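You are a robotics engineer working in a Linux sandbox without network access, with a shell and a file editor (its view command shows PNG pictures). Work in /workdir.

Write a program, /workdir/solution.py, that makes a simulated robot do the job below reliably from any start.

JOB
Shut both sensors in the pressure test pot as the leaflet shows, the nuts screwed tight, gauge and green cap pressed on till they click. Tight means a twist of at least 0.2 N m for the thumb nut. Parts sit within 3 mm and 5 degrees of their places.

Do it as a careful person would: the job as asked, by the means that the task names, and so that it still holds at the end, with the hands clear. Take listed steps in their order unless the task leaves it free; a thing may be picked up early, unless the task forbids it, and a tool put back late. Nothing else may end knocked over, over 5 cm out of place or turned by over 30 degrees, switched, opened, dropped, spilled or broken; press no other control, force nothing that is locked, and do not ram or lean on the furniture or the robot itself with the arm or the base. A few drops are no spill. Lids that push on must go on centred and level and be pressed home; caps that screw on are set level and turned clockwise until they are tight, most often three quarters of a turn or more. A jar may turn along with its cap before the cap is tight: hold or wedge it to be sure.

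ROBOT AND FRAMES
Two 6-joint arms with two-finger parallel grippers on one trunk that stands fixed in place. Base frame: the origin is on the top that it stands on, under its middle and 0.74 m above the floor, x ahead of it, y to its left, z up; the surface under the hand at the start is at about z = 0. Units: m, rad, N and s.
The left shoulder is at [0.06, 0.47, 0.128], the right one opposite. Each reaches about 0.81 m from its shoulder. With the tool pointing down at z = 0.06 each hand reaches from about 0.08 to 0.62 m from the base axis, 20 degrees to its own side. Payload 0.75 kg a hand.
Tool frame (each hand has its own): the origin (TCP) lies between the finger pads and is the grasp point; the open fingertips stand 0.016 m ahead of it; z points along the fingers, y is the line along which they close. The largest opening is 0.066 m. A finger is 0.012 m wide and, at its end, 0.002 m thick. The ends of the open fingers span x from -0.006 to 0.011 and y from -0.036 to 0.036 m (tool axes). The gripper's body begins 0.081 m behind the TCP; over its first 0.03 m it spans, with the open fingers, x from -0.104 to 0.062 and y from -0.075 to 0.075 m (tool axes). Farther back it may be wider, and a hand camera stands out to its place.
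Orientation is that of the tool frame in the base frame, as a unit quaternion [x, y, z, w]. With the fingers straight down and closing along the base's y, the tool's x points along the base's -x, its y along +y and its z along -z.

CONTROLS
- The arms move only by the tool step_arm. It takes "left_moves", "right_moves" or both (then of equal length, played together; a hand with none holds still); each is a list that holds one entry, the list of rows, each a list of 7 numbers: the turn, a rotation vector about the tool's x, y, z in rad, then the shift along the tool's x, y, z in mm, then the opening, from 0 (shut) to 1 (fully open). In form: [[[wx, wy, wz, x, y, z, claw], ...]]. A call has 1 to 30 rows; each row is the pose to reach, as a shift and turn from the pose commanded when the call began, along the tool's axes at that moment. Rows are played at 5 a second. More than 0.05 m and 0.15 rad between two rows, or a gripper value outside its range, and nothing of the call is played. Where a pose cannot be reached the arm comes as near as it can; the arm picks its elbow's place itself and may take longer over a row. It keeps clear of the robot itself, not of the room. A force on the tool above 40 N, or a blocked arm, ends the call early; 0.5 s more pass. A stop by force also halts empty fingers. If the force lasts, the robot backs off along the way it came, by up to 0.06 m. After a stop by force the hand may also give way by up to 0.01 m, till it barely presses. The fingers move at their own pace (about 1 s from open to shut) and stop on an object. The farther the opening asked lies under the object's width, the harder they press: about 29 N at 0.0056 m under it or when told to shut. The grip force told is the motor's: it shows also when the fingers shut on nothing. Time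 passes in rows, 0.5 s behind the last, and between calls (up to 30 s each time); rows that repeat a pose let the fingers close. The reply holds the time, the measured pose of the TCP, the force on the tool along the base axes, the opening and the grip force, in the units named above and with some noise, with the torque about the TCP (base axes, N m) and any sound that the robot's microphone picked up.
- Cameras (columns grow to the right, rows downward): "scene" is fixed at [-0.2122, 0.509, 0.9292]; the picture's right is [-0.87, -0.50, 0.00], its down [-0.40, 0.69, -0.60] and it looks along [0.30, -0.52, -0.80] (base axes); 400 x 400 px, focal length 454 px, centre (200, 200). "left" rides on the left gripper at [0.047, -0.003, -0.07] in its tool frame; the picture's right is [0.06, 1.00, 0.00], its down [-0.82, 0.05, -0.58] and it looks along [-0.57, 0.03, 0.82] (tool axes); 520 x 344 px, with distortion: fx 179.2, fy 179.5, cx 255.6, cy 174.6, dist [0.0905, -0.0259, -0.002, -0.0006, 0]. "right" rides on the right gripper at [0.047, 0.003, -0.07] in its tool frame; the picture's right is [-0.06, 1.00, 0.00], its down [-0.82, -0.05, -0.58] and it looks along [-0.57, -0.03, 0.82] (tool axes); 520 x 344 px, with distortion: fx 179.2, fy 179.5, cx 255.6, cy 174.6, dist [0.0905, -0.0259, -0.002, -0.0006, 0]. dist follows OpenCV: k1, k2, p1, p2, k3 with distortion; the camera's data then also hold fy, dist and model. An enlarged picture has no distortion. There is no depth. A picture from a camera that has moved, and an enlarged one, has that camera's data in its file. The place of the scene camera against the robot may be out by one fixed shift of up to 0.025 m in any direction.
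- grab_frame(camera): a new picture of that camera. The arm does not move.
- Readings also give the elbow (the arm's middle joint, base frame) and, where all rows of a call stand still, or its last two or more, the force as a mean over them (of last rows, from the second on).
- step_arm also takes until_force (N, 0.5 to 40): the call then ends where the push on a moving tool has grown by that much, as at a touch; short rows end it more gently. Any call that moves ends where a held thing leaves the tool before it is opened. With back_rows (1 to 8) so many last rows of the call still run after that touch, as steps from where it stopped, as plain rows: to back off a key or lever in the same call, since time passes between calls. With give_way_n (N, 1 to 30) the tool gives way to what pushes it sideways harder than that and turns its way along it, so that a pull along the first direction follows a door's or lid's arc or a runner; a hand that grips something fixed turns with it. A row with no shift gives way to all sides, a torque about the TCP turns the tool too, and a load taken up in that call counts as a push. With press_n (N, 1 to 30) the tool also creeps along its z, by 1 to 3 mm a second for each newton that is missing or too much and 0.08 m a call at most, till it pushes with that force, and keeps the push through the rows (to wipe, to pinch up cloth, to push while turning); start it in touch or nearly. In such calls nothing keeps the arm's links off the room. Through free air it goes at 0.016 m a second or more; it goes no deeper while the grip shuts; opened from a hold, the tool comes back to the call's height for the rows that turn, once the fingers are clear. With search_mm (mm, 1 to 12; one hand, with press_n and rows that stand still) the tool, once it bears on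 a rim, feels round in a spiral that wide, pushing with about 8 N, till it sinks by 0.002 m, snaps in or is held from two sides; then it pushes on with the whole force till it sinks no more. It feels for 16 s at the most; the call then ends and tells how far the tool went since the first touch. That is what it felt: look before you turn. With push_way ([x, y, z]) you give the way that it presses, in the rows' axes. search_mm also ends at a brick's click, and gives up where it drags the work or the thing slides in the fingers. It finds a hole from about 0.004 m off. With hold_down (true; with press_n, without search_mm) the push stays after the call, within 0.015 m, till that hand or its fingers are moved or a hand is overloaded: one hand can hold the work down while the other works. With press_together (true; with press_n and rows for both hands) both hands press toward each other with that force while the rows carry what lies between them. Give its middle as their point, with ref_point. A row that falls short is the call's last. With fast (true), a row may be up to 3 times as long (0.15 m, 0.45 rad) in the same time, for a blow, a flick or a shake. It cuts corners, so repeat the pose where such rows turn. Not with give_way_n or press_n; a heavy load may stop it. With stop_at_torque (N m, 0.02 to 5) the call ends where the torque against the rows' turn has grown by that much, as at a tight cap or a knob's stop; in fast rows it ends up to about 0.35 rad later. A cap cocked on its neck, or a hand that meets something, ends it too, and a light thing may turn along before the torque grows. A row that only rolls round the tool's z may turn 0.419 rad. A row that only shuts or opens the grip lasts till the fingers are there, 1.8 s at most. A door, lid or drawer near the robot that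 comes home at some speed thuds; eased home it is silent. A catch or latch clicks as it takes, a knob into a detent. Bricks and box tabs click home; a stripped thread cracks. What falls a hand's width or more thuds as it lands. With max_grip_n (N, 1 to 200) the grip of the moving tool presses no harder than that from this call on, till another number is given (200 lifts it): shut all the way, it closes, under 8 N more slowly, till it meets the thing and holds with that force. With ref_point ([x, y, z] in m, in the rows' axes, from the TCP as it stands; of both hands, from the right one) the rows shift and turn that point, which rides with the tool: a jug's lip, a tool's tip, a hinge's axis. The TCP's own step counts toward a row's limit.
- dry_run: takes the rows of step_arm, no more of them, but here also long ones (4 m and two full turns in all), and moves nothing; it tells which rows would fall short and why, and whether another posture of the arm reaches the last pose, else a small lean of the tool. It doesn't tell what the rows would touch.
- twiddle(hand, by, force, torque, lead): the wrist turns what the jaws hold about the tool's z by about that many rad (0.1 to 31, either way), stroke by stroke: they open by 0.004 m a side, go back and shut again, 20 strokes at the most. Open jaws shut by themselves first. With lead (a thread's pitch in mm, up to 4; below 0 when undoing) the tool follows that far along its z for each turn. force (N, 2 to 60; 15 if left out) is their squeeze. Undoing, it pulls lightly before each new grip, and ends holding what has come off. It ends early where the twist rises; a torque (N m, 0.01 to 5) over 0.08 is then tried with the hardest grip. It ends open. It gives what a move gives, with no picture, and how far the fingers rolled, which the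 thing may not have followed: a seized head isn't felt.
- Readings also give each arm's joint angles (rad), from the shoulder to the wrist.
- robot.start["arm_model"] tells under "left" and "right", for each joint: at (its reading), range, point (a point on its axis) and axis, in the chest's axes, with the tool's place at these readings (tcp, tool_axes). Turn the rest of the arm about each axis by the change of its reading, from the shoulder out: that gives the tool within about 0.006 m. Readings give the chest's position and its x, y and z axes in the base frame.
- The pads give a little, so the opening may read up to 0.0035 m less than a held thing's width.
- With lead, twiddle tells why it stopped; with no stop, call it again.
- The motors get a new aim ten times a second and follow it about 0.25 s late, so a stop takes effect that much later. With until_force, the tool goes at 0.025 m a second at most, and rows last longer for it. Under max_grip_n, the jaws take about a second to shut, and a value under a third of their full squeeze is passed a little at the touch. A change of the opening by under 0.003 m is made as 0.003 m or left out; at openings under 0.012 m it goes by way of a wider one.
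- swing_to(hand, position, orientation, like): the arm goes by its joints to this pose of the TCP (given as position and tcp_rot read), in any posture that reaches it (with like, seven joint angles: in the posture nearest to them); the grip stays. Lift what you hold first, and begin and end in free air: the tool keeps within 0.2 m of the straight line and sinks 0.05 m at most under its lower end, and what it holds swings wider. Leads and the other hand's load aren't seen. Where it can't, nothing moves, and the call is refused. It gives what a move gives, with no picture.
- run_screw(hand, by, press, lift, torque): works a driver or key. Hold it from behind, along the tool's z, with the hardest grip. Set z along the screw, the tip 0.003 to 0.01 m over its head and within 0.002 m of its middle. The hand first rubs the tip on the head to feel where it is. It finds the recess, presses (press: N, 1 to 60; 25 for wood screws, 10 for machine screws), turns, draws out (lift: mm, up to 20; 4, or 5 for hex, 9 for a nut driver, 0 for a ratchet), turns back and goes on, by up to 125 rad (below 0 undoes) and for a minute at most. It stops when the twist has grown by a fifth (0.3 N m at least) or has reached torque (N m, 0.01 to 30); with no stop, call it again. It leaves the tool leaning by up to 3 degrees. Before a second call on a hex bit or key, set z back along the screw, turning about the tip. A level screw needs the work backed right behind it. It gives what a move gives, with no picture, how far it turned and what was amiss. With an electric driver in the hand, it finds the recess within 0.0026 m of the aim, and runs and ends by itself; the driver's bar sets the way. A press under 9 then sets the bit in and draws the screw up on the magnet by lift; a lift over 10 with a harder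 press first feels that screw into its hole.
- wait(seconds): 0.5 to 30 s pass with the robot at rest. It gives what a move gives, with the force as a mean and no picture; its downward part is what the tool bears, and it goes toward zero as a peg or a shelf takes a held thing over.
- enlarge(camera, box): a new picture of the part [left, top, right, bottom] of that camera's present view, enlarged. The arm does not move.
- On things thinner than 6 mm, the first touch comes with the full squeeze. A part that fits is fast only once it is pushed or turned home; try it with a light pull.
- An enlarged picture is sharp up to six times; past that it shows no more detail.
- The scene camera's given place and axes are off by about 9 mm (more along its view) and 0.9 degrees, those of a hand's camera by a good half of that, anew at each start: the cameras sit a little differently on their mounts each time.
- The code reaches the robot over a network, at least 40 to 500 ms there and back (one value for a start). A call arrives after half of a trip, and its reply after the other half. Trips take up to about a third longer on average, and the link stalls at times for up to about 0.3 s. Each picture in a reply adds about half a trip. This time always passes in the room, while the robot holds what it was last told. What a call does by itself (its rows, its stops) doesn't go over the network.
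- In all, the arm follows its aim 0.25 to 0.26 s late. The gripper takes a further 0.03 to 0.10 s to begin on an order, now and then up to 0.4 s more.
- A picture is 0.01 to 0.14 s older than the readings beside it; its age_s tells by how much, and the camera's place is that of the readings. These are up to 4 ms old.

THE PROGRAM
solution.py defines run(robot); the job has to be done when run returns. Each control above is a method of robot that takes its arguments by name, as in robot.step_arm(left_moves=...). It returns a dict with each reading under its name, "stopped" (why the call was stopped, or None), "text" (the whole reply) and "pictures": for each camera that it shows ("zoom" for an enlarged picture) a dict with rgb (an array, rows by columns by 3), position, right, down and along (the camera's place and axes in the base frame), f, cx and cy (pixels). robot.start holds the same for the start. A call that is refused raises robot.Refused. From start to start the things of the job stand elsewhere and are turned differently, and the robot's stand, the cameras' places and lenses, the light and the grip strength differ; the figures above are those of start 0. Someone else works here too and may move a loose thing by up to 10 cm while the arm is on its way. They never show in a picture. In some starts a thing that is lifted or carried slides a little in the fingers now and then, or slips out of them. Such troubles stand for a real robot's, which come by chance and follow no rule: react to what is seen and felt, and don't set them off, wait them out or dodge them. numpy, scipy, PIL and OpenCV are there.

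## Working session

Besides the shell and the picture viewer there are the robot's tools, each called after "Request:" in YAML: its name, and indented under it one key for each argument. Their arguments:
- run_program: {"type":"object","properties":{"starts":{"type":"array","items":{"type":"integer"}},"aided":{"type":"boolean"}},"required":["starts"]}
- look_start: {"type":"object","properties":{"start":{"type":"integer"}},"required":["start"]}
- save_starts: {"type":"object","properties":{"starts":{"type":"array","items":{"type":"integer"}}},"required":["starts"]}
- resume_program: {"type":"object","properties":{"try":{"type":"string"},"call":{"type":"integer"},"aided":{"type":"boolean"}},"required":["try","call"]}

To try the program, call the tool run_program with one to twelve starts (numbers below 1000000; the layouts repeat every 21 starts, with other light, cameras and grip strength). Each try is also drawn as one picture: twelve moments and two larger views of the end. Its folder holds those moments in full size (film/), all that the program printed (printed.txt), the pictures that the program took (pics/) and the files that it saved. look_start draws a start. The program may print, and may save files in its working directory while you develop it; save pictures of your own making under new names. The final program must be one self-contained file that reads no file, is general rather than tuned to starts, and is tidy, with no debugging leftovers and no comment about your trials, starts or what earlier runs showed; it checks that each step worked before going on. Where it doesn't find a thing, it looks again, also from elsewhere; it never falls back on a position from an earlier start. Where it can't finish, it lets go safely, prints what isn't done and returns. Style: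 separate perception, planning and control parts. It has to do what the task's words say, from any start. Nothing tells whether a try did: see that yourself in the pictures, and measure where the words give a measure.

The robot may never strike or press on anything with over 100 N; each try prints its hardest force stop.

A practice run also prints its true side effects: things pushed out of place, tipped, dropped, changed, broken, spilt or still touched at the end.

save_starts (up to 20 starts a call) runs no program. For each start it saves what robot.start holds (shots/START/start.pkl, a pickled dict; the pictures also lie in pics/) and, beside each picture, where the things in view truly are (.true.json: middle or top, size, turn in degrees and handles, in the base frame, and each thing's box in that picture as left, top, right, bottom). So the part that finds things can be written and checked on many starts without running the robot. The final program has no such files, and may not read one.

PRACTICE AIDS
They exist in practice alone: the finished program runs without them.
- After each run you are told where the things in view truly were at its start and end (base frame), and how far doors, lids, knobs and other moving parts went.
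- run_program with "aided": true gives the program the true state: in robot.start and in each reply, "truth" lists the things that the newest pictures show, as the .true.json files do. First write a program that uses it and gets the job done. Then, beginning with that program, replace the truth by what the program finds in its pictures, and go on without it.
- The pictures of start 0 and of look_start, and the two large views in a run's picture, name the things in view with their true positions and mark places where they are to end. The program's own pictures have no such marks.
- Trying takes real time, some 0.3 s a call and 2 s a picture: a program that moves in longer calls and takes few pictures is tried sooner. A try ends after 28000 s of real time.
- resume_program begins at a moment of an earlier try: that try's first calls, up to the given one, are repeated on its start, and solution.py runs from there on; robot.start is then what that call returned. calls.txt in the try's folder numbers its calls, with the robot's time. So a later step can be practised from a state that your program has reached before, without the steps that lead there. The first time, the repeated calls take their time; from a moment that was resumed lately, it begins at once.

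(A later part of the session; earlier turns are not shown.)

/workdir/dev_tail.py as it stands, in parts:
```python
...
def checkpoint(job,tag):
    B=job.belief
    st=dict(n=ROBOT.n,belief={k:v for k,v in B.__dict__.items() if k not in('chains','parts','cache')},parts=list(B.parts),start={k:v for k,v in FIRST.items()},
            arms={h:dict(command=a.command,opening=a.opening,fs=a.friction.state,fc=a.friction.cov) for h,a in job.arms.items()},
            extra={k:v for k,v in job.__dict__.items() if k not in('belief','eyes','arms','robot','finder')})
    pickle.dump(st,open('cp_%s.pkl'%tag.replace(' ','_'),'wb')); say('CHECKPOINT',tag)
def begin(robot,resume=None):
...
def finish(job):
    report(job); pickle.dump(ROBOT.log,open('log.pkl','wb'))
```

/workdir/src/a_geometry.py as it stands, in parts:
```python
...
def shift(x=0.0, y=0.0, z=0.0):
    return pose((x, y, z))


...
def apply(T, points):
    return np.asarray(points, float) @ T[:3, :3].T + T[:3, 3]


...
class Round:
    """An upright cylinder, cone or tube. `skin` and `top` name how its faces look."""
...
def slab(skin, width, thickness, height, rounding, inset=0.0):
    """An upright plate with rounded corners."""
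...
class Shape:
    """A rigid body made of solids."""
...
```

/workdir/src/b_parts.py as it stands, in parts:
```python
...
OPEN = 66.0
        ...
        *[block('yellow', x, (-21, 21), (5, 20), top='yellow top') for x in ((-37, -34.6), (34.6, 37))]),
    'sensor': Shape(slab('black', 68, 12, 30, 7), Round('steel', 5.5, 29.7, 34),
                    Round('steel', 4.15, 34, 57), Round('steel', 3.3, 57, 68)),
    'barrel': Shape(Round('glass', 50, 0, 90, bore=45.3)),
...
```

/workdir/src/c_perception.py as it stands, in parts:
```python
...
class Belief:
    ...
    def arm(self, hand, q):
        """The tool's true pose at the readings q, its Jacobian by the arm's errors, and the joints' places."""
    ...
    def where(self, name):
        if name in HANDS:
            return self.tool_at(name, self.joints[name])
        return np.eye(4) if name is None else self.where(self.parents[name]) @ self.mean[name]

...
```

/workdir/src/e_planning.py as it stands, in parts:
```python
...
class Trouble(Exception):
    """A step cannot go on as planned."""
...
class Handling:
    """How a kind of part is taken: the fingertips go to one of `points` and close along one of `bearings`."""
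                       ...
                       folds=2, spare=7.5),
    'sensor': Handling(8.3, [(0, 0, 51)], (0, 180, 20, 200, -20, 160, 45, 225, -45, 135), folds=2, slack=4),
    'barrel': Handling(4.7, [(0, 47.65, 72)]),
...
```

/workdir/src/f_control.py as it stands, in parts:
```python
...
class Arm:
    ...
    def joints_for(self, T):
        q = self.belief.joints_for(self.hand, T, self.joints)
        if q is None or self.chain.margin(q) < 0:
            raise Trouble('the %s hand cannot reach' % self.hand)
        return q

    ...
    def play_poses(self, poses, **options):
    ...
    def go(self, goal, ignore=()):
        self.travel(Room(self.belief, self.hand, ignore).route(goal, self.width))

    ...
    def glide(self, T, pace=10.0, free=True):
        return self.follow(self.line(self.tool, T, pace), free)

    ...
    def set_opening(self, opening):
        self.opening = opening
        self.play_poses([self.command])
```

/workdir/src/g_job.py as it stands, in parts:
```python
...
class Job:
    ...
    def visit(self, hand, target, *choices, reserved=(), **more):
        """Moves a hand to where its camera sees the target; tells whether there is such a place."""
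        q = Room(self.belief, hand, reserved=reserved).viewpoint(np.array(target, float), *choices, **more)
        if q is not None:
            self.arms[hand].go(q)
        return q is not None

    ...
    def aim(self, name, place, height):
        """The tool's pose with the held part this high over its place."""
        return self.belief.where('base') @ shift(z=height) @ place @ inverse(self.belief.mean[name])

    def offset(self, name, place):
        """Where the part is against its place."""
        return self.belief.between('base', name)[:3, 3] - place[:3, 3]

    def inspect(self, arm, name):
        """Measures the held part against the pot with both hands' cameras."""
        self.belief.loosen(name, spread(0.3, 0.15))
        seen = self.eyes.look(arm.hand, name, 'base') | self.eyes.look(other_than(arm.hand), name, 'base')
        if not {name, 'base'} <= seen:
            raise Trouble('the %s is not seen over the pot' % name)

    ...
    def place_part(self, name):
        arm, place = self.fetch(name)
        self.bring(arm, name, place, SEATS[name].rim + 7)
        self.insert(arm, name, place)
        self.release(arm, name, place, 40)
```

```bash
cd /workdir && cat src/g_job.py dev_head.py dev_tail.py mk.sh m.sh; cat lab.py
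```

```text
# ======================================================================
# The job: the leaflet's steps, each one checked before the next.
# ======================================================================

class Seat:
    """A part's place in the pot's frame. It comes down from `rise` above it, may first touch at `rim`,
    and is let go at `drop`."""

    def __init__(self, place, rise, rim, drop=0.0):
        self.place, self.rise, self.rim, self.drop = place, rise, rim, drop


SEATS = {
    'lower seal': Seat(shift(z=14), 128, 12, 11.2),
    'cradle': Seat(shift(z=26), 116, 3),
    'sensor 1': Seat(shift(y=SLOT, z=31), 111, 15),
    'sensor 2': Seat(shift(y=-SLOT, z=31), 111, 15),
    'barrel': Seat(shift(z=20), 122, 6),
    'upper seal': Seat(shift(z=104.3), 38, 5.7, 2.5),
    'lid': Seat(shift(z=106.3), 36, 17.7),
    **{'nut %d' % (k + 1): Seat(shift(*rod[:2], 119.5), 30, 10.5) for k, rod in enumerate(RODS)},
    'gauge': Seat(shift(z=129.3), 35, 12),
    'cap': Seat(shift(*INLET[:2], 24.1), 25, 11),
}


class Job:
    def __init__(self, robot):
        self.belief = Belief(robot.start)
        self.eyes = Eyes(robot, self.belief)
        self.arms = {hand: Arm(robot, self.belief, hand) for hand in HANDS}

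    # ---- looking

    def visit(self, hand, target, *choices, reserved=(), **more):
        """Moves a hand to where its camera sees the target; tells whether there is such a place."""
        q = Room(self.belief, hand, reserved=reserved).viewpoint(np.array(target, float), *choices, **more)
        if q is not None:
            self.arms[hand].go(q)
        return q is not None

    def survey(self):
        belief = self.belief
        for hand, arm in self.arms.items():
            arm.anchor()
            self.eyes.measure_fingers(hand)
        for hand in HANDS:
            side = np.sign(belief.chains[hand].shoulder[1])
            for target, distance, elevation, swing in (((150, 230, 0), 340, 72, 0), ((200, 200, 0), 330, 60, -45),
                                                       ((120, 200, 0), 330, 80, 50), ((200, 0, 30), 330, 55, 0)):
                if self.visit(hand, np.multiply(target, (1, side, 1)), [distance, distance + 40], [elevation],
                              turns=[side * swing]):
                    self.take_stock(self.eyes.view(hand))

    def watch(self, hand, work=()):
        """Parks a hand where it sees the pot from the side and is clear of the other one at these poses."""
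        belief, worker = self.belief, other_than(hand)
        postures = [q for q in (belief.joints_for(worker, T) for T in work) if q is not None]
        reserved = [body for q in postures for body in belief.arm_bodies(worker, q)]
        self.arms[hand].opening = OPEN
        if not self.visit(hand, apply(belief.where('base'), (0, 0, 70)), (300, 340, 400, 470), (33, 42, 55),
                          reserved=reserved):
            raise Trouble('the %s hand cannot get out of the way' % hand)

    # ---- taking a part

    def fetch(self, name):
        """Picks the part up with the hand that can place it. Gives that arm and the part's place."""
        belief, seat, handling = self.belief, SEATS[name], HANDLING[kind_of(name)]
        plan = plan_transfer(belief, name, belief.where('base') @ seat.place, seat.drop, seat.rise)
        if plan is None:
            raise Trouble('no hand can bring the %s to its place' % name)
        hand, grasp, place = plan
        self.watch(other_than(hand), [shift(z=height) @ T @ grasp for T, heights in (
            (belief.where(name), (0, 60)), (place, (0, seat.rise))) for height in heights])
        place = inverse(belief.where('base')) @ place
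        self.pick(self.arms[hand], name, grasp)
        return self.arms[hand], place

    def pick(self, arm, name, grasp):
        belief, handling = self.belief, HANDLING[kind_of(name)]
        arm.opening = handling.opening
        arm.go(belief.joints_for(arm.hand, shift(z=55) @ belief.where(name) @ grasp))
        for height in (26, 0):
            if name not in self.eyes.look(arm.hand, name):
                raise Trouble('the %s is not where it was' % name)
            T = shift(z=height) @ belief.where(name) @ grasp
            arm.glide(shift(z=8) @ T)
            arm.settle(T, 1.0 if height == 0 else 3.0)
        arm.set_opening(0.0)
        if not -4.5 < arm.width - handling.width < 2.5:
            raise Trouble('the fingers missed the %s' % name)
        belief.attach(name, arm.hand)
        aside = apply(belief.mean[name] @ grasp, FINGERTIP)[1]
        belief.mean[name] = shift(y=-aside) @ belief.mean[name]
        belief.loosen(name, spread(2, 0.7))
        arm.glide(shift(z=32) @ arm.tool)
        if name not in self.eyes.look(arm.hand, name):
            raise Trouble('the %s is not in the hand' % name)

    # ---- placing a part

    def aim(self, name, place, height):
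        """The tool's pose with the held part this high over its place."""
        return self.belief.where('base') @ shift(z=height) @ place @ inverse(self.belief.mean[name])

    def offset(self, name, place):
        """Where the part is against its place."""
        return self.belief.between('base', name)[:3, 3] - place[:3, 3]

    def inspect(self, arm, name):
        """Measures the held part against the pot with both hands' cameras."""
        self.belief.loosen(name, spread(0.3, 0.15))
        seen = self.eyes.look(arm.hand, name, 'base') | self.eyes.look(other_than(arm.hand), name, 'base')
        if not {name, 'base'} <= seen:
            raise Trouble('the %s is not seen over the pot' % name)

    def bring(self, arm, name, place, *heights):
        """Carries the part over the pot and lowers it from height to height, looking at each."""
        arm.go(self.belief.joints_for(arm.hand, self.aim(name, place, SEATS[name].rise)))
        for height in heights:
            self.inspect(arm, name)
            arm.settle(self.aim(name, place, self.offset(name, place)[2]), 1.5)
            arm.glide(self.aim(name, place, height), 7.0)

    def release(self, arm, name, place, rise):
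        arm.set_opening(HANDLING[kind_of(name)].loose)
        self.belief.put(name, place, spread(2, 1.5), 'base')
        arm.glide(shift(z=rise) @ arm.tool, free=False)
        return name in self.eyes.look(arm.hand, name, 'base') | self.eyes.look(other_than(arm.hand), name, 'base')

    def place_lower_seal(self, name):
        """A finger does not fit between ring and boss, so the far side is hooked on and the near side let fall."""
        arm, place = self.fetch(name)
        seat = SEATS[name]
        self.bring(arm, name, place, 24)
        grip = apply(place @ inverse(self.belief.mean[name]), FINGERTIP) * (1, 1, 0) + place[2, 3] * UP
        near = unit(grip * (1, 1, 0))
        hooked = pose(grip) @ turn(*np.cross(near, UP) * 4.5 * DEG) @ pose(-grip) @ place
        arm.settle(self.aim(name, hooked, 23), 1.0)
        self.inspect(arm, name)
        arm.settle(self.aim(name, hooked, 21), 0.8)
        arm.glide(self.aim(name, hooked, seat.drop + 3), 3.0, free=False)
        arm.glide(self.aim(name, pose(0.8 * near) @ hooked, seat.drop), 2.0, free=False)
        self.release(arm, name, place, 40)

    def insert(self, arm, name, place):
        """Pecks until the part goes past the rim of its seat, then lowers it home."""
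        seat, bias = SEATS[name], np.zeros(3)
        depth = min(seat.rim, 3.5)
        for peck in range(14):
            if peck % 2 == 0:
                if peck:
                    arm.glide(shift(z=6) @ arm.tool, free=False)
                self.inspect(arm, name)
                arm.settle(self.aim(name, place, seat.rim + 3), 1.0)
            arm.approach(self.aim(name, pose(bias) @ place, seat.rim + 0.5), depth + 0.5, free=False)
            offset = self.offset(name, place)
            say('peck', peck, offset, 'rim', seat.rim, 'F', arm.reply[arm.hand + '_contact_force'])
            if offset[2] < seat.rim - 0.55 * depth:
                break
            bias -= 0.3 * offset * (1, 1, 0)
        else:
            raise Trouble('the %s does not go in' % name)
        if offset[2] > seat.drop + 1:
            arm.glide(self.aim(name, place, seat.drop - 0.5), 3.0, free=False)

    def place_part(self, name):
        arm, place = self.fetch(name)
        self.bring(arm, name, place, SEATS[name].rim + 7)
        self.insert(arm, name, place)
        self.release(arm, name, place, 40)


# ---------------------------------------------------------------- dev harness (not part of the final program)
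import pickle, time, os, traceback
np.set_printoptions(precision=2,suppress=True,linewidth=170)
DM=np.array([1/DEG]*3+[1]*3)
TN={'test pot base':'base','lower seal':'lower seal','upper seal':'upper seal','sensor cradle':'cradle','clear barrel':'barrel','pot lid':'lid','thumb nut':'nut','pressure gauge':'gauge','inlet cap':'cap','finished sensor':'sensor','sensor holder':'holder','leaflet':'leaflet'}
def truth_pose(t):
    c=np.array(t['centre'])*1000
    T=shift(c[0],c[1],t['foot_top_z'][0]*1000)@turn(z=t['yaw']*DEG)
    return T@shift(y=15) if TN[t['name']]=='base' else T
class Logged:
    def __init__(s,robot,n=0):
        s._r=robot; s.start=robot.start; s.n=n; s.log=[]; s.truth=list(robot.start.get('truth') or []); s.last=s.truth; s.Refused=robot.Refused
    def __getattr__(s,k):
        f=getattr(s._r,k)
        def call(**kw):
            s.n+=1
            r=f(**kw)
            if r.get('truth'): s.truth+=r['truth']; s.last=r['truth']
            q=dict(r); q['pictures']={c:{a:b for a,b in p.items() if a!='rgb'} for c,p in (r.get('pictures') or {}).items()}
            s.log.append((s.n,k,kw,q))
            if r.get('stopped'): print('  [%d] STOPPED'%s.n,r['stopped'])
            if r.get('sound') or r.get('sounds'): print('  [%d] SOUND'%s.n,r.get('sound'),r.get('sounds'))
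            return r
        return call
def patch(cls,name):
    def deco(fn):
        orig=getattr(cls,name)
        setattr(cls,name,lambda self,*a,**k: fn(orig,self,*a,**k))
    return deco

# ---------------------------------------------------------------- dev reporting
ROBOT=None; RNG=np.random.default_rng(1)
def say(*a): print('[%d]'%ROBOT.n,*a)
def truth_for(B,name):
    c=[t for t in ROBOT.last if TN.get(t['name'])==kind_of(name)]
    if not c: return None
    mid=apply(B.where(name),B.parts[name].middle)
    return min(c,key=lambda t:length(np.array(t['centre'])*1000-mid))
def truth_stock(job):
    B=job.belief
    for t in ROBOT.truth:
        if t['name'] not in TN: continue
        k=TN[t['name']]; T=truth_pose(t); same=[n for n in B.parts if kind_of(n)==k]
        if any(length(B.where(n)[:2,3]-T[:2,3])<15 for n in same) or (same and k not in('nut','sensor')): continue
        name=k+(' %d'%(len(same)+1) if k in('nut','sensor') else '')
        T[2,3]={'lower seal':9,'sensor':4,'gauge':5}.get(k,0)
        B.put(name,T@shift(*RNG.normal(0,2,2))@turn(z=RNG.normal(0,.03)),spread((.2,.2,4),(4,4,.4)))
def take_stock(self,view):
    truth_stock(self); B=self.belief
    order=sorted(B.parts,key=lambda n:-B.parts[n].radius)
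    seen=[n for n in order if n!='leaflet' and self.eyes.confirm(view,n)]
    say('stock',view.camera,seen)
if not hasattr(Job,'take_stock'): Job.take_stock=take_stock
FITS=[]
@patch(Eyes,'good')
def _(orig,self,fit):
    ok=orig(self,fit); FITS.append((fit,ok)); return ok
@patch(Eyes,'look')
def _(orig,self,camera,*names):
    FITS.clear(); seen=orig(self,camera,*names)
    last={f.name:(f,ok) for f,ok in FITS}
    say('look',camera,' '.join('%s%s:%d/%.2f/%.0f'%('' if ok else '!',n,f.count,f.share,f.surprise) for n,(f,ok) in last.items() if n in names or (f.count>=12 and not ok)))
    if FITS and SAVE_FITS:
        im=np.clip(FITS[0][0].view.colour,0,255).astype(np.uint8)
        for n,(f,ok) in last.items():
            if hasattr(f,'outline'):
                for p,a in zip(f.outline.pixels,f.agreeing): cv2.circle(im,tuple(np.round(p*16).astype(int)),14,((0,255,0) if ok else (255,255,0)) if a else (255,0,255),-1,cv2.LINE_AA,4)
        cv2.imwrite('fit_%03d.jpg'%ROBOT.n,im[...,::-1])
    return seen
SAVE_FITS=True
@patch(Arm,'settle')
def _(orig,self,T,within,*a,**k):
    n=ROBOT.n; r=orig(self,T,within,*a,**k); o,an=self.miss(T,FINGERTIP)
    if VERBOSE or not r: say('settle',within,r,'tries',ROBOT.n-n,o,'%.2f deg'%(an/DEG))
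    return r
VERBOSE=False
@patch(Job,'pick')
def _(orig,self,arm,name,grasp):
    T=self.belief.where(name)@grasp
    say('pick',name,arm.hand,'at',T[:3,3],'lean %.0f'%((np.pi-tilt_of(T))/DEG),'q',self.belief.joints_for(arm.hand,T))
    orig(self,arm,name,grasp)
    say('held: width %.1f'%arm.width,'vs plan',step_of(grasp@self.belief.mean[name])*DM,'sd',self.belief.doubt(arm.hand,name)*DM)
@patch(Job,'inspect')
def _(orig,self,arm,name):
    B=self.belief; before=B.between('base',name)
    try: orig(self,arm,name)
    finally: say('inspect',name,B.between('base',name)[:3,3],'tilt %.2f'%(tilt_of(B.between('base',name))/DEG),'change',step_of(inverse(before)@B.between('base',name))*DM,'sd',B.doubt('base',name)*DM)
@patch(Job,'release')
def _(orig,self,arm,name,place,*a):
    B=self.belief; say('release',name,self.offset(name,place),'F',arm.reply[arm.hand+'_contact_force'])
    r=orig(self,arm,name,place,*a)
    say('released',name,r,step_of(inverse(place)@B.between('base',name))*DM,'truth',{k:v for k,v in (truth_for(B,name) or {}).items() if k in('centre','tilt','yaw','foot_top_z')})
    return r
def report(job):
    B=job.belief
    for n in B.parts:
        c=[truth_pose(t) for t in ROBOT.truth[::-1] if TN.get(t['name'])==kind_of(n)]
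        if c: print('  %s'%n,np.round((B.where(n)-min(c,key=lambda T:length(T[:3,3]-B.where(n)[:3,3])))[:3,3],1),end='')
    print()
    for h in HANDS: print('  ',h,B.mean[h+' joints']/DEG,'cam',step_of(inverse(B.mounts[h])@B.mean[h+' camera'])*DM,'fr',job.arms[h].friction.state.T[0]*1e3,job.arms[h].friction.state.T[1])
def checkpoint(job,tag):
    B=job.belief
    st=dict(n=ROBOT.n,belief={k:v for k,v in B.__dict__.items() if k not in('chains','parts','cache')},parts=list(B.parts),start={k:v for k,v in FIRST.items()},
            arms={h:dict(command=a.command,opening=a.opening,fs=a.friction.state,fc=a.friction.cov) for h,a in job.arms.items()},
            extra={k:v for k,v in job.__dict__.items() if k not in('belief','eyes','arms','robot','finder')})
    pickle.dump(st,open('cp_%s.pkl'%tag.replace(' ','_'),'wb')); say('CHECKPOINT',tag)
def begin(robot,resume=None):
    global ROBOT,FIRST
    ROBOT=Logged(robot); FIRST=robot.start
    if not resume: return Job(ROBOT)
    st=pickle.load(open(resume,'rb')); now=robot.start; FIRST=ROBOT.start=st['start']; ROBOT.n=st['n']
    job=Job(ROBOT); B=job.belief; B.__dict__.update(st['belief']); B.parts={n:SHAPES[kind_of(n)] for n in st['parts']}; job.__dict__.update(st['extra'])
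    for h,a in job.arms.items():
        d=st['arms'][h]; a.command,a.opening,a.friction.state,a.friction.cov=d['command'],d['opening'],d['fs'],d['fc']
    return job
def finish(job):
    report(job); pickle.dump(ROBOT.log,open('log.pkl','wb'))
#!/bin/bash
# mk.sh experiment.py : builds solution.py = src + dev harness + experiment
cd /workdir; cat src/*.py dev_head.py dev_tail.py $1 > solution.py; python3 -c "import solution"
#!/bin/bash
# m.sh run cols n1 n2 ... : montage of fit pictures (f) or raw (prefix r)
python3 - "$@" <<'PY'
import sys,cv2,glob,numpy as np
sys.path.insert(0,'/workdir')
if any(a[0]=='r' for a in sys.argv[3:]):
    from lab import replay
    R={n:r.get('file') for n,k,kw,r in replay(sys.argv[1])}
run=glob.glob('/workdir/runs/%s*'%sys.argv[1])[0]; cols=int(sys.argv[2]); ims=[]
for a in sys.argv[3:]:
    f=R[int(a[1:])] if a[0]=='r' else '%s/fit_%03d.jpg'%(run,int(a))
    im=cv2.imread(f); im=np.zeros((347,520,3),np.uint8) if im is None else im; im=cv2.resize(im,(520,347)) if im.shape[:2]!=(347,520) else im
    im=(255*(im/255.)**0.75).astype(np.uint8); cv2.putText(im,a,(3,14),0,0.5,(0,255,255),1); ims.append(im)
while len(ims)%cols: ims.append(ims[0]*0)
cv2.imwrite('/workdir/v/a.png',np.vstack([np.hstack(ims[i:i+cols]) for i in range(0,len(ims),cols)]))
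PY
# offline helpers around the src parts
import pickle, glob, os, sys, time
for _f in sorted(glob.glob('/workdir/src/*.py')): exec(compile(open(_f).read(),_f,'exec'))
np.set_printoptions(precision=2,suppress=True,linewidth=170)
TN={'test pot base':'base','lower seal':'lower seal','upper seal':'upper seal','sensor cradle':'cradle','clear barrel':'barrel','pot lid':'lid','thumb nut':'nut','pressure gauge':'gauge','inlet cap':'cap','finished sensor':'sensor','sensor holder':'holder'}
def truth_poses(truths):
    P={}
    for tr in truths:
        for t in tr or []:
            if t['name'] not in TN: continue
            k=TN[t['name']]; c=np.array(t['centre'])*1000
            T=shift(c[0],c[1],t['foot_top_z'][0]*1000)@turn(z=t['yaw']*DEG)
            if k=='base': T=T@shift(y=15)
            same=[n for n in P if kind_of(n)==k]
            if any(length(P[n][:2,3]-T[:2,3])<8 for n in same): continue
            P[k+(' %d'%(len(same)+1) if k in('nut','sensor') else '')]=T
    return P
def draw(rgb,fits,scale=1):
    im=cv2.resize(rgb,None,fx=scale,fy=scale,interpolation=cv2.INTER_CUBIC)
    for f in fits:
        if not hasattr(f,'outline'): continue
        for p,ok in zip(f.outline.pixels,f.agreeing):
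            cv2.circle(im,tuple(np.round(((p+.5)*scale-.5)*16).astype(int)),12,(0,255,0) if ok else (255,0,255),-1,cv2.LINE_AA,4)
    return im
def sheet(ims,cols,name='v/a.png'):
    h=max(i.shape[0] for i in ims); w=max(i.shape[1] for i in ims)
    ims=[np.pad(i,((0,h-i.shape[0]),(0,w-i.shape[1]),(0,0))) for i in ims]
    while len(ims)%cols: ims.append(ims[0]*0)
    cv2.imwrite(name,np.vstack([np.hstack(ims[i:i+cols]) for i in range(0,len(ims),cols)])[...,::-1])
DM=np.array([1/DEG]*3+[1]*3)
def wire(im,v,Tc,T,shape,col=(0,255,255),sp=3):
    A=inverse(Tc)@T; eye=inverse(A)[:3,3]
    P=apply(A,np.vstack([s.edges(eye,sp)[0] for s in shape.solids])); P=P[P[:,2]>5]
    for p in v.pixels(P):
        if abs(p).max()<3000: cv2.circle(im,tuple(np.round(p*16).astype(int)),8,col,-1,cv2.LINE_AA,4)
    return im
def load_cp(path):
    st=pickle.load(open(path,'rb')); B=Belief(st['start']); B.__dict__.update(st['belief']); B.parts={n:SHAPES[kind_of(n)] for n in st['parts']}; return B,st
def replay(run):
    run=glob.glob('/workdir/runs/%s*'%run)[0]; L=pickle.load(open(run+'/log.pkl','rb'))
    files=sorted(glob.glob(run+'/pics/*_zoom.png'),key=lambda f:int(os.path.basename(f).split('_')[0])); E=[x for x in L if x[1]=='enlarge']
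    for x,f in zip(E,files[len(files)-len(E):]): x[3]['file']=f
    return L
def picture(r):
    p=dict(r['pictures']['zoom']); p['rgb']=cv2.imread(r['file'])[...,::-1].copy(); return p
def gam(rgb,g=.6): return (255*(np.clip(rgb,0,255)/255)**g).astype(np.uint8)
```

```bash
cd /workdir; ls; ls runs | tail -12; ls x*.py; cat $(ls -t x*.py | head -1)
```

```text
dev.py
dev_head.py
dev_tail.py
e10.py
e11.py
e6.py
e7.py
e8.py
e9.py
kin_005_start0.pkl
kin_005_start1.pkl
lab.py
m.sh
mk.sh
mont.py
old
pics
runs
shots
sim.py
solution.py
src
start0
t1.py
t10.py
t11.py
t12.py
t13.py
t14.py
t15.py
t16.py
t17.py
t2.py
t3.py
t4.py
t5.py
t6.py
t7.py
t8.py
t9.py
v
x.py
xlib.py
017_start0
018_start0
019_start0
020_start0
021_start0
022_start0
023_start0
024_start0
025_start0
026_start0
027_start0
028_start0
x.py
xlib.py
def run(robot):
    job=begin(robot,'/workdir/runs/026_start0/cp_cradle.pkl'); B=job.belief; shots=[]
    try:
        name='sensor 1'; arm,place=job.fetch(name); hand=arm.hand; o='left'; side=-1
        for roll,lean in ((90,0),(0,0),(45,0),(90,30)):
            T=shift(230,side*110,240)@turn(z=-side*90*DEG)@DOWN@turn(y=-lean*DEG)@turn(z=roll*DEG)
            arm.go(B.joints_for(hand,T))
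            if not shots: job.visit(o,(230,side*90,225),(230,270),(0,10),heading=side*90*DEG,turns=[0])
            job.eyes.look(hand,name)
            v=job.eyes.view(o,apply(B.where(name),np.vstack([B.parts[name].points,[[0,0,-5]]])))
            shots.append((hand,name,v.colour,v.f,v.centre,B.between(o+' camera',name)))
        job.watch(o)
        arm.go(B.joints_for(hand,job.aim(name,place,111))); arm.glide(job.aim(name,place,40))
        T=job.aim(name,place,35); P=B.mean[name][:3,3]; R=B.where('base')[:3,:3]
        def off(T): return R.T@(apply(arm.tool,P)-apply(T,P))
        A=[];Bv=[];C=[];S=[]
        for i in range(14):
            arm.approach(T,4,free=False); A.append(off(shift(z=-4)@T))
            arm.approach(T); S.append(off(T)); U=shift(z=-4)@arm.tool; arm.glide(U,2,free=False); Bv.append(off(U))
            arm.approach(T); S.append(off(T)); U=shift(z=-4)@arm.tool
            q0=arm.joints; path=arm.line(arm.tool,U,2); ways=np.sign(path[-1]-q0)*(np.abs(path[-1]-q0)>2e-3)
            arm.play([q+arm.lead(q,ways) for q in path+path[-1:]]+[path[-1]+arm.lead(path[-1])]); C.append(off(U))
        print('dq',(path[-1]-q0)*1e3)
        for t,X in (('approach+4',A),('approach',S),('glide',Bv),('thresh',C)): print(t,np.mean(X,0),np.std(X,0)); print(np.array(X).T)
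    except Exception: traceback.print_exc(file=__import__('sys').stdout)
    pickle.dump(shots,open('under.pkl','wb'))
    finish(job)
```

View /workdir/start0/pics/000_scene.png

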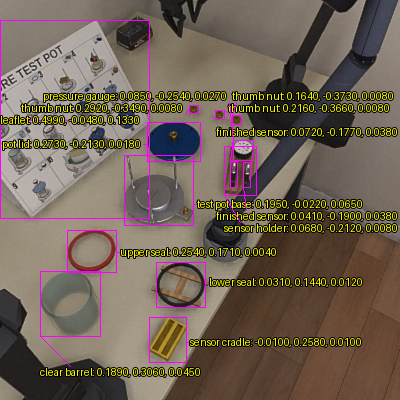

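```bash
cd /workdir && python3 - <<'E'
import re
p='src/b_parts.py'; s=open(p).read()
s=s.replace("""    'sensor': Shape(slab('black', 68, 12, 30, 7), Round('steel', 5.5, 29.7, 34),
                    Round('steel', 4.15, 34, 57), Round('steel', 3.3, 57, 68)),""","""    'sensor': Shape(slab('black', 68, 9.9, 30.5, 9), slab('black', 68, 11.7, 30.5, 9, 0.9),
                    Round('steel', 5.5, 30.5, 34.5), Round('steel', 4.35, 34.5, 55.5), Round('steel', 3.6, 55.5, 68)),""")
open(p,'w').write(s)
p='src/g_job.py'; s=open(p).read()
s=s.replace("""        self.arms[hand].opening = OPEN
        if not self.visit(hand, apply(belief.where('base'), (0, 0, 70)), (300, 340, 400, 470), (33, 42, 55),
                          reserved=reserved):
            raise Trouble('the %s hand cannot get out of the way' % hand)
""","""        if not self.visit(hand, apply(belief.where('base'), (0, 0, 70)), (300, 340, 400, 470), (33, 42, 55),
                          reserved=reserved):
            raise Trouble('the %s hand cannot get out of the way' % hand)
        self.arms[hand].set_opening(OPEN)
""")
s=s.replace("""        arm.opening = handling.opening
        arm.go(belief.joints_for(arm.hand, shift(z=55) @ belief.where(name) @ grasp))
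        for height in (26, 0):
""","""        arm.go(belief.joints_for(arm.hand, shift(z=55) @ belief.where(name) @ grasp))
        arm.set_opening(handling.opening)
        for height in (26, 0):
""")
s=s.replace("""        if offset[2] > seat.drop + 1:
            arm.glide(self.aim(name, place, seat.drop - 0.5), 3.0, free=False)
""","""        if offset[2] > seat.drop + 1:
            arm.glide(self.aim(name, place, seat.drop - 0.5), 3.0, free=False)
        self.inspect(arm, name)
        if self.offset(name, place)[2] > seat.drop + 2.5:
            raise Trouble('the %s is not down' % name)
""")
open(p,'w').write(s)
p='src/f_control.py'; s=open(p).read()
s=s.replace("""        self.opening = opening
        self.play_poses([self.command])""","""        if opening != self.opening:
            self.opening = opening
            self.play_poses([self.command])""")
open(p,'w').write(s)
p='src/e_planning.py'; s=open(p).read()
s=s.replace("Handling(8.3, [(0, 0, 51)]","Handling(8.7, [(0, 0, 48)]")
open(p,'w').write(s)
E
cat > x.py <<'E'
def run(robot):
    job=begin(robot,'/workdir/runs/026_start0/cp_lower_seal.pkl'); B=job.belief
    try:
        for name in ('cradle','sensor 1','sensor 2','barrel','upper seal','lid'):
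            job.place_part(name); checkpoint(job,name)
    except Exception: traceback.print_exc(file=__import__('sys').stdout)
    finish(job)
E
./mk.sh x.py; sed -n 40,52p runs/026_start0/calls.txt | cut -c1-200; cat sim.py
```

```text
40 90.6 s enlarge
41 93.2 s step_arm
42 95.4 s step_arm
43 97.7 s step_arm
44 99.7 s step_arm
45 102.0 s step_arm
46 103.2 s step_arm
47 105.6 s step_arm
48 106.0 s enlarge
49 106.5 s enlarge
50 109.7 s step_arm
51 116.8 s step_arm
52 121.3 s step_arm
# offline planning checks on the saved starts
from lab import *
import json
def world(s):
    st=pickle.load(open('shots/%d/start.pkl'%s,'rb')); B=Belief(st)
    tr=[json.load(open(f)) for f in glob.glob('shots/%d/pics/*.true.json'%s)]
    tr=[t['things'] if isinstance(t,dict) and 'things' in t else t for t in tr]
    TN['leaflet']='leaflet'
    for n,T in truth_poses(tr).items():
        T[2,3]={'lower seal':9,'sensor':4,'gauge':5}.get(kind_of(n),0); B.put(n,T,spread(1,1))
    return B
if __name__=='__main__':
    for s in map(int,sys.argv[1:]):
        B=world(s); out=[]
        for name,seat in SEATS.items():
            if name in B.parts:
                t=time.time(); p=plan_transfer(B,name,B.where('base')@seat.place,seat.drop,seat.rise)
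                if p: 
                    T=p[2]@p[1]; out.append('%s:%s/%.0f/%.1fs'%(name,p[0][0],(np.pi-tilt_of(T))/DEG,time.time()-t))
                else: out.append('%s:NONE/%.1fs'%(name,time.time()-t))
            B.put(name,seat.place,spread(1,1),'base')
        print(s,' '.join(out),flush=True)
```

```bash
cd /workdir && sed -i 's/Handling(8.7, \[(0, 0, 48)\]/Handling(8.5, [(0, 0, 51)]/' src/e_planning.py && ./mk.sh x.py
```

```text
(no output)
```

Request:
resume_program:
  try: "026_start0"
  call: 49
  aided: true

```text
start 0: the program ran to its end; ended at 538 s after 223 calls; force stops 0; side effects: tp upper is still touched; picture: runs/029_start0/film.png
truly, at the start (base frame, m): test pot base middle [0.195, -0.022, 0.065], turned -90.0 degrees; lower seal middle [0.031, 0.144, 0.012], turned -80.0 degrees; sensor cradle middle [-0.01, 0.258, 0.01], turned -88.0 degrees; finished sensor middle [0.041, -0.19, 0.038], turned -68.0 degrees; finished sensor middle [0.072, -0.177, 0.038], turned -68.0 degrees; clear barrel middle [0.189, 0.306, 0.045], turned -89.0 degrees; upper seal middle [0.254, 0.171, 0.004], turned -85.0 degrees; pot lid middle [0.273, -0.213, 0.018], turned -80.0 degrees; thumb nut middle [0.216, -0.366, 0.008], turned -96.0 degrees; thumb nut middle [0.164, -0.373, 0.008], turned -81.0 degrees; thumb nut middle [0.292, -0.349, 0.008], turned -85.0 degrees; pressure gauge middle [0.085, -0.254, 0.027], turned -68.0 degrees; safety goggles middle [0.6, 0.54, 0.037], turned -76.0 degrees; sensor holder middle [0.068, -0.212, 0.008], turned -68.0 degrees; leaflet middle [0.499, -0.048, 0.133], turned -98.0 degrees
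truly, at the end (base frame, m): test pot base middle [0.195, -0.022, 0.065], turned -90.0 degrees; lower seal middle [0.21, -0.022, 0.017], turned -72.0 degrees; sensor cradle middle [0.21, -0.022, 0.036], turned 90.0 degrees; finished sensor middle [0.22, -0.021, 0.067], turned -90.0 degrees; finished sensor middle [0.2, -0.022, 0.067], turned -89.0 degrees; clear barrel middle [0.21, -0.022, 0.065], turned -86.0 degrees; upper seal middle [0.21, -0.022, 0.113], turned -110.0 degrees; pot lid middle [0.273, -0.213, 0.018], turned -80.0 degrees; thumb nut middle [0.216, -0.366, 0.008], turned -96.0 degrees; thumb nut middle [0.164, -0.373, 0.008], turned -81.0 degrees; thumb nut middle [0.292, -0.349, 0.008], turned -85.0 degrees; pressure gauge middle [0.085, -0.254, 0.027], turned -68.0 degrees; sensor holder middle [0.068, -0.212, 0.008], turned -68.0 degrees; seal rest middle [0.032, 0.144, 0.005], turned -79.0 degrees; leaflet middle [0.499, -0.048, 0.133], turned -98.0 degrees
0.5 ] sd [0.09 0.09 3.91 0.11 0.09 0.1 ]
[249] peck 6 [-0.1  -0.17  3.79] rim 5.7 F [-1.9, 5.4, -2.8]
[250] peck 7 [-0.19  0.48  3.99] rim 5.7 F [0.6, -0.8, 0.3]
[252] look left base:199/0.63/1 upper seal:165/0.82/1 !cradle:92/0.49/4
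[253] look right base:334/0.70/0 upper seal:152/0.87/0
[253] inspect upper seal [  0.5    0.13 115.  ] tilt 0.58 change [ 0.23 -0.12 -0.04 -0.17 -0.42  0.21] sd [0.09 0.09 3.92 0.1  0.09 0.1 ]
[255] peck 8 [-0.46  0.04  3.82] rim 5.7 F [-0.2, -0.1, -0.3]
[256] peck 9 [-0.1  -0.21  4.12] rim 5.7 F [-1.8, 4.4, -1.9]
[258] look left base:194/0.70/1 upper seal:166/0.83/0 !cradle:93/0.45/5
[259] look right base:336/0.70/0 upper seal:153/0.86/2
[259] inspect upper seal [ -0.63  -0.66 115.37] tilt 0.55 change [ 0.13 -0.1   0.07 -0.34 -0.23  0.32] sd [0.09 0.09 3.92 0.1  0.09 0.1 ]
[261] peck 10 [ 0.18 -0.01  3.85] rim 5.7 F [2.2, -6.6, 7.3]
[262] peck 11 [-1.01  0.05  4.03] rim 5.7 F [-0.3, 2.9, -1.9]
[264] look left base:191/0.70/1 upper seal:160/0.82/1 !cradle:92/0.54/5
[265] look right base:337/0.72/0 upper seal:153/0.82/2
[265] inspect upper seal [ -1.57  -0.4  114.84] tilt 0.30 change [ 0.19 -0.2   0.13 -0.22 -0.45  0.28] sd [0.09 0.09 3.92 0.1  0.09 0.1 ]
[271] peck 12 [-0.28  0.25  3.99] rim 5.7 F [-0.6, 2.5, -0.9]
[272] peck 13 [0.57 0.04 3.99] rim 5.7 F [0.5, -0.5, 2.2]
Traceback (most recent call last):
  File "solution.py", line 1514, in run
    job.place_part(name); checkpoint(job,name)
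    ~~~~~~~~~~~~~~^^^^^^
  File "solution.py", line 1389, in place_part
    self.insert(arm, name, place)
    ~~~~~~~~~~~^^^^^^^^^^^^^^^^^^
  File "solution.py", line 1379, in insert
    raise Trouble('the %s does not go in' % name)
<run_path>.Trouble: the upper seal does not go in
  base [-0.5  0.3 -0.2]  lower seal [-0.9  0.1 -1.5]  cradle [-0.4 -0.4 -0.4]  sensor 1 [-0.4 -0.2 -0.7]  sensor 2 [-1.   0.4 -0.7]  barrel [-0.4 -0.4 -0.4]  upper seal [ 0.  -0.2  0.1]  lid [-0.7 -0.4 -0.7]  nut 1 [-0.6 -1.2  0.1]  nut 2 [-0.6 -1.2  0.2]  nut 3 [-0.2 -1.3 -0.4]  gauge [-0.8 -0.9  0.4]  holder [-1.3 -0.3  0.4]  leaflet [-2.5  0.1  0. ]  cap [-1.1 -0.8 -0.1]
   left [ 0.76  1.02 -0.31 -2.31 -0.15  1.45 -0.   -0.17  0.08 -0.25 -0.49  0.  ] cam [ 0.22 -0.04  0.19 -6.   -1.57  1.59] fr [-0.84 -5.81  4.38  0.6  -2.77  0.07] [1.   1.13 1.08 0.79 1.24 0.76]
   right [ 0.97  1.28 -0.67 -2.55 -0.26  0.01 -0.   -0.37  0.29 -0.09 -0.53 -0.  ] cam [ 0.16  0.03 -0.47  3.65  1.17 -5.1 ] fr [ 0.86  4.53 -3.58 -0.32 -1.47  1.67] [1.04 1.02 1.25 0.55 1.1  0.51]
```

```bash
cd /workdir; cut -c1-200 runs/029_start0/printed.txt | grep -v " look " | head -80
```

```text
[50] pick cradle left at [-29.08 251.32  24.52] lean 15 q [1.87 0.02 2.31 0.14 1.05 0.27]
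[63] held: width 3.4 vs plan [-0.07  0.34  0.05 -1.1  -0.03 -0.24] sd [0.14 0.18 0.12 0.11 0.11 0.19]
[67] inspect cradle [ -0.33  -1.86 131.21] tilt 2.52 change [ 1.02 -1.94  0.26  0.    1.22 -8.72] sd [0.17 0.15 0.1  0.18 0.13 0.13]
[71] inspect cradle [-0.4   0.75 35.77] tilt 0.91 change [-0.78  0.13  0.08  0.22 -0.14 -0.36] sd [0.21 0.17 0.11 0.12 0.1  0.13]
[76] peck 0 [ 0.13  0.55 -0.41] rim 3 F [-1.5, 3.2, -3.4]
[78] inspect cradle [-0.54 -0.01 25.69] tilt 0.26 change [-0.33 -0.09  0.02  0.66  0.56  0.09] sd [0.21 0.17 0.11 0.12 0.1  0.13]
[78] release cradle [-0.54 -0.01 -0.31] F [-1.5, 3.2, -3.4]
[82] released cradle True [ 0.02 -0.1   0.07  0.5   0.   -0.48] truth {'centre': [0.21, -0.021, 0.036], 'yaw': 90.0, 'tilt': 0, 'foot_top_z': [0.026, 0.046]}
[82] CHECKPOINT cradle
[85] pick sensor 1 right at [  39.68 -187.61   69.74] lean 0 q [ 1.62 -0.11  2.24  0.05  1.01 -0.32]
[97] held: width 6.8 vs plan [ 1.41 -0.53 -0.5  -0.03  1.04  0.81] sd [0.12 0.17 0.13 0.14 0.13 0.32]
[100] inspect sensor 1 [ -0.49  10.67 144.34] tilt 0.36 change [0.12 0.21 0.26 0.2  0.85 1.96] sd [0.14 0.16 0.15 0.17 0.16 0.15]
[105] inspect sensor 1 [ 1.9  10.08 52.89] tilt 0.19 change [-0.09 -0.13  0.03  0.94 -0.08 -0.21] sd [0.17 0.18 0.17 0.13 0.12 0.14]
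[107] peck 0 [-0.51  1.33 13.36] rim 15 F [-0.4, -1.8, -1.9]
[108] peck 1 [-0.26  1.77 15.07] rim 15 F [4.2, 7.9, 7.5]
[111] inspect sensor 1 [ 2.3  11.07 50.25] tilt 0.19 change [-0.13 -0.12  0.02  1.14 -0.7  -0.19] sd [0.17 0.19 0.19 0.13 0.13 0.14]
[113] peck 2 [ 0.19  0.05 15.01] rim 15 F [0.8, 0.2, 2.1]
[114] peck 3 [-0.89 -0.29 14.93] rim 15 F [0.1, 0.9, 1.9]
[117] inspect sensor 1 [-0.06  8.48 50.44] tilt 0.25 change [-0.25 -0.06  0.35  0.72 -0.75 -0.29] sd [0.17 0.19 0.19 0.14 0.13 0.15]
[122] peck 4 [-0.77 -0.97 14.76] rim 15 F [-1.3, -3.5, 1.6]
[123] peck 5 [-1.91  0.91 14.64] rim 15 F [3.5, 8.0, 8.2]
[126] inspect sensor 1 [-1.55  9.77 51.12] tilt 1.13 change [-1.17 -0.79  0.54  1.35 -1.28  0.48] sd [0.18 0.3  0.22 0.2  0.16 0.18]
[128] peck 6 [-0.83 -0.92 15.19] rim 15 F [-0.1, -0.6, 3.2]
[129] peck 7 [ 0.93 -0.06 11.36] rim 15 F [1.0, -0.2, -0.8]
[132] inspect sensor 1 [-0.89  9.73 33.17] tilt 0.19 change [ 0.2  -0.18  0.34  0.79 -0.01 -0.03] sd [0.19 0.3  0.21 0.2  0.15 0.19]
[132] release sensor 1 [-0.89 -0.32  2.17] F [2.8, 6.9, 8.0]
[136] released sensor 1 True [-0.15  0.47  0.7  -0.59  0.02  1.79] truth {'centre': [0.221, -0.021, 0.067], 'yaw': -89.0, 'tilt': 0, 'foot_top_z': [0.033, 0.101]}
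[136] CHECKPOINT sensor 1
[137] pick sensor 2 right at [  71.44 -178.73   70.23] lean 15 q [ 1.43 -0.22  2.39  0.24  0.75 -0.65]
[148] held: width 6.8 vs plan [ 0.4  -1.08 -1.56 -0.31  0.35  0.23] sd [0.15 0.7  0.16 0.24 0.14 0.65]
[151] inspect sensor 2 [  1.99  -9.05 141.73] tilt 0.15 change [-0.12  0.13  0.49  0.48  0.12  0.47] sd [0.14 0.27 0.14 0.25 0.13 0.16]
[155] inspect sensor 2 [  1.1  -10.42  52.67] tilt 0.51 change [ 0.04 -0.37  0.22  0.83 -0.15 -0.36] sd [0.16 0.3  0.17 0.22 0.12 0.14]
[159] peck 0 [-2.26 -0.01 15.11] rim 15 F [-0.7, -2.6, 0.3]
[160] peck 1 [-1.85  0.29 15.16] rim 15 F [1.7, 2.5, 4.9]
[163] inspect sensor 2 [ -1.54 -10.11  51.07] tilt 0.41 change [ 0.06 -0.4  -0.07  1.37 -0.51 -0.58] sd [0.17 0.27 0.17 0.17 0.12 0.14]
[166] peck 2 [ 0.7  -0.09 11.24] rim 15 F [-0.3, 0.1, -0.1]
[169] inspect sensor 2 [ -0.77 -10.21  32.79] tilt 0.35 change [ 0.19 -0.14  0.49  1.17 -0.04 -0.37] sd [0.17 0.29 0.18 0.21 0.13 0.15]
[169] release sensor 2 [-0.77 -0.16  1.79] F [1.0, 3.6, 3.2]
[173] released sensor 2 True [-0.81 -0.29  1.13  0.33 -0.83  1.59] truth {'centre': [0.2, -0.021, 0.067], 'yaw': -88.0, 'tilt': 0, 'foot_top_z': [0.033, 0.101]}
[173] CHECKPOINT sensor 2
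[175] pick barrel left at [222.39 340.24  87.08] lean 15 q [ 0.62 -0.59  2.6   0.09  0.87 -0.19]
[186] held: width 4.7 vs plan [ 0.14  0.4  -5.09 -1.3  -0.58 -0.69] sd [0.1  0.1  0.98 0.16 0.14 0.18]
[189] inspect barrel [  0.5    0.07 139.93] tilt 0.54 change [ 0.27  0.19  0.1   0.55 -0.52 -0.02] sd [0.11 0.1  1.01 0.2  0.16 0.16]
[195] inspect barrel [ 0.31 -0.08 32.08] tilt 0.37 change [ 0.01  0.2   0.07  0.37 -0.53 -0.43] sd [0.1  0.09 1.05 0.11 0.1  0.11]
[199] peck 0 [-0.23  0.25  3.18] rim 6 F [1.1, -3.4, -2.0]
[202] inspect barrel [-0.24 -0.14 20.09] tilt 0.09 change [-0.06  0.04  0.1  -0.08 -0.35  0.26] sd [0.11 0.09 1.09 0.11 0.12 0.11]
[202] release barrel [-0.24 -0.14  0.09] F [0.0, -0.5, -1.8]
[206] released barrel True [-0.1   0.16 -0.01 -0.5   0.06 -0.44] truth {'centre': [0.21, -0.021, 0.065], 'yaw': -86.0, 'tilt': 0, 'foot_top_z': [0.02, 0.11]}
[206] CHECKPOINT barrel
[207] pick upper seal left at [205.08 183.79  16.92] lean 0 q [1.08 0.11 2.18 0.05 0.84 2.46]
[219] held: width 6.8 vs plan [ 0.1   0.15  1.38  2.69 -0.95  0.11] sd [0.12 0.14 3.85 0.12 0.1  0.19]
[222] inspect upper seal [  1.12  -1.96 141.52] tilt 0.09 change [ 0.16 -0.09 -0.03  0.54 -0.17  0.73] sd [0.09 0.09 3.86 0.13 0.11 0.12]
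[226] inspect upper seal [ -0.34   0.   117.18] tilt 0.29 change [ 0.11 -0.19 -0.02 -0.08 -0.64  0.19] sd [0.09 0.09 3.87 0.11 0.1  0.11]
[229] peck 0 [ 0.71 -0.33  4.09] rim 5.7 F [1.0, -3.7, 2.2]
[230] peck 1 [-0.14  0.07  4.26] rim 5.7 F [0.1, 2.2, -2.1]
[233] inspect upper seal [ -1.13  -0.57 115.13] tilt 0.57 change [ 0.16 -0.17  0.06 -0.17 -0.55  0.23] sd [0.09 0.09 3.88 0.11 0.09 0.1 ]
[235] peck 2 [0.64 0.   4.15] rim 5.7 F [-0.1, 2.2, -0.6]
[236] peck 3 [-0.7   0.21  4.13] rim 5.7 F [-0.6, 2.0, -1.8]
[239] inspect upper seal [ -1.35  -0.1  115.42] tilt 0.70 change [ 0.19 -0.14 -0.07 -0.18 -0.42  0.19] sd [0.09 0.09 3.89 0.11 0.09 0.1 ]
[242] peck 4 [-0.04 -0.59  4.14] rim 5.7 F [0.5, 1.4, -0.7]
[243] peck 5 [ 1.09 -0.31  4.3 ] rim 5.7 F [0.9, -5.1, 3.9]
[246] inspect upper seal [  0.98  -0.6  115.44] tilt 0.64 change [ 0.16 -0.13  0.01 -0.28 -0.35  0.5 ] sd [0.09 0.09 3.91 0.11 0.09 0.1 ]
[249] peck 6 [-0.1  -0.17  3.79] rim 5.7 F [-1.9, 5.4, -2.8]
[250] peck 7 [-0.19  0.48  3.99] rim 5.7 F [0.6, -0.8, 0.3]
[253] inspect upper seal [  0.5    0.13 115.  ] tilt 0.58 change [ 0.23 -0.12 -0.04 -0.17 -0.42  0.21] sd [0.09 0.09 3.92 0.1  0.09 0.1 ]
[255] peck 8 [-0.46  0.04  3.82] rim 5.7 F [-0.2, -0.1, -0.3]
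[256] peck 9 [-0.1  -0.21  4.12] rim 5.7 F [-1.8, 4.4, -1.9]
[259] inspect upper seal [ -0.63  -0.66 115.37] tilt 0.55 change [ 0.13 -0.1   0.07 -0.34 -0.23  0.32] sd [0.09 0.09 3.92 0.1  0.09 0.1 ]
[261] peck 10 [ 0.18 -0.01  3.85] rim 5.7 F [2.2, -6.6, 7.3]
[262] peck 11 [-1.01  0.05  4.03] rim 5.7 F [-0.3, 2.9, -1.9]
[265] inspect upper seal [ -1.57  -0.4  114.84] tilt 0.30 change [ 0.19 -0.2   0.13 -0.22 -0.45  0.28] sd [0.09 0.09 3.92 0.1  0.09 0.1 ]
[271] peck 12 [-0.28  0.25  3.99] rim 5.7 F [-0.6, 2.5, -0.9]
[272] peck 13 [0.57 0.04 3.99] rim 5.7 F [0.5, -0.5, 2.2]
Traceback (most recent call last):
  File "solution.py", line 1514, in run
    job.place_part(name); checkpoint(job,name)
    ~~~~~~~~~~~~~~^^^^^^
  File "solution.py", line 1389, in place_part
    self.insert(arm, name, place)
    ~~~~~~~~~~~^^^^^^^^^^^^^^^^^^
```

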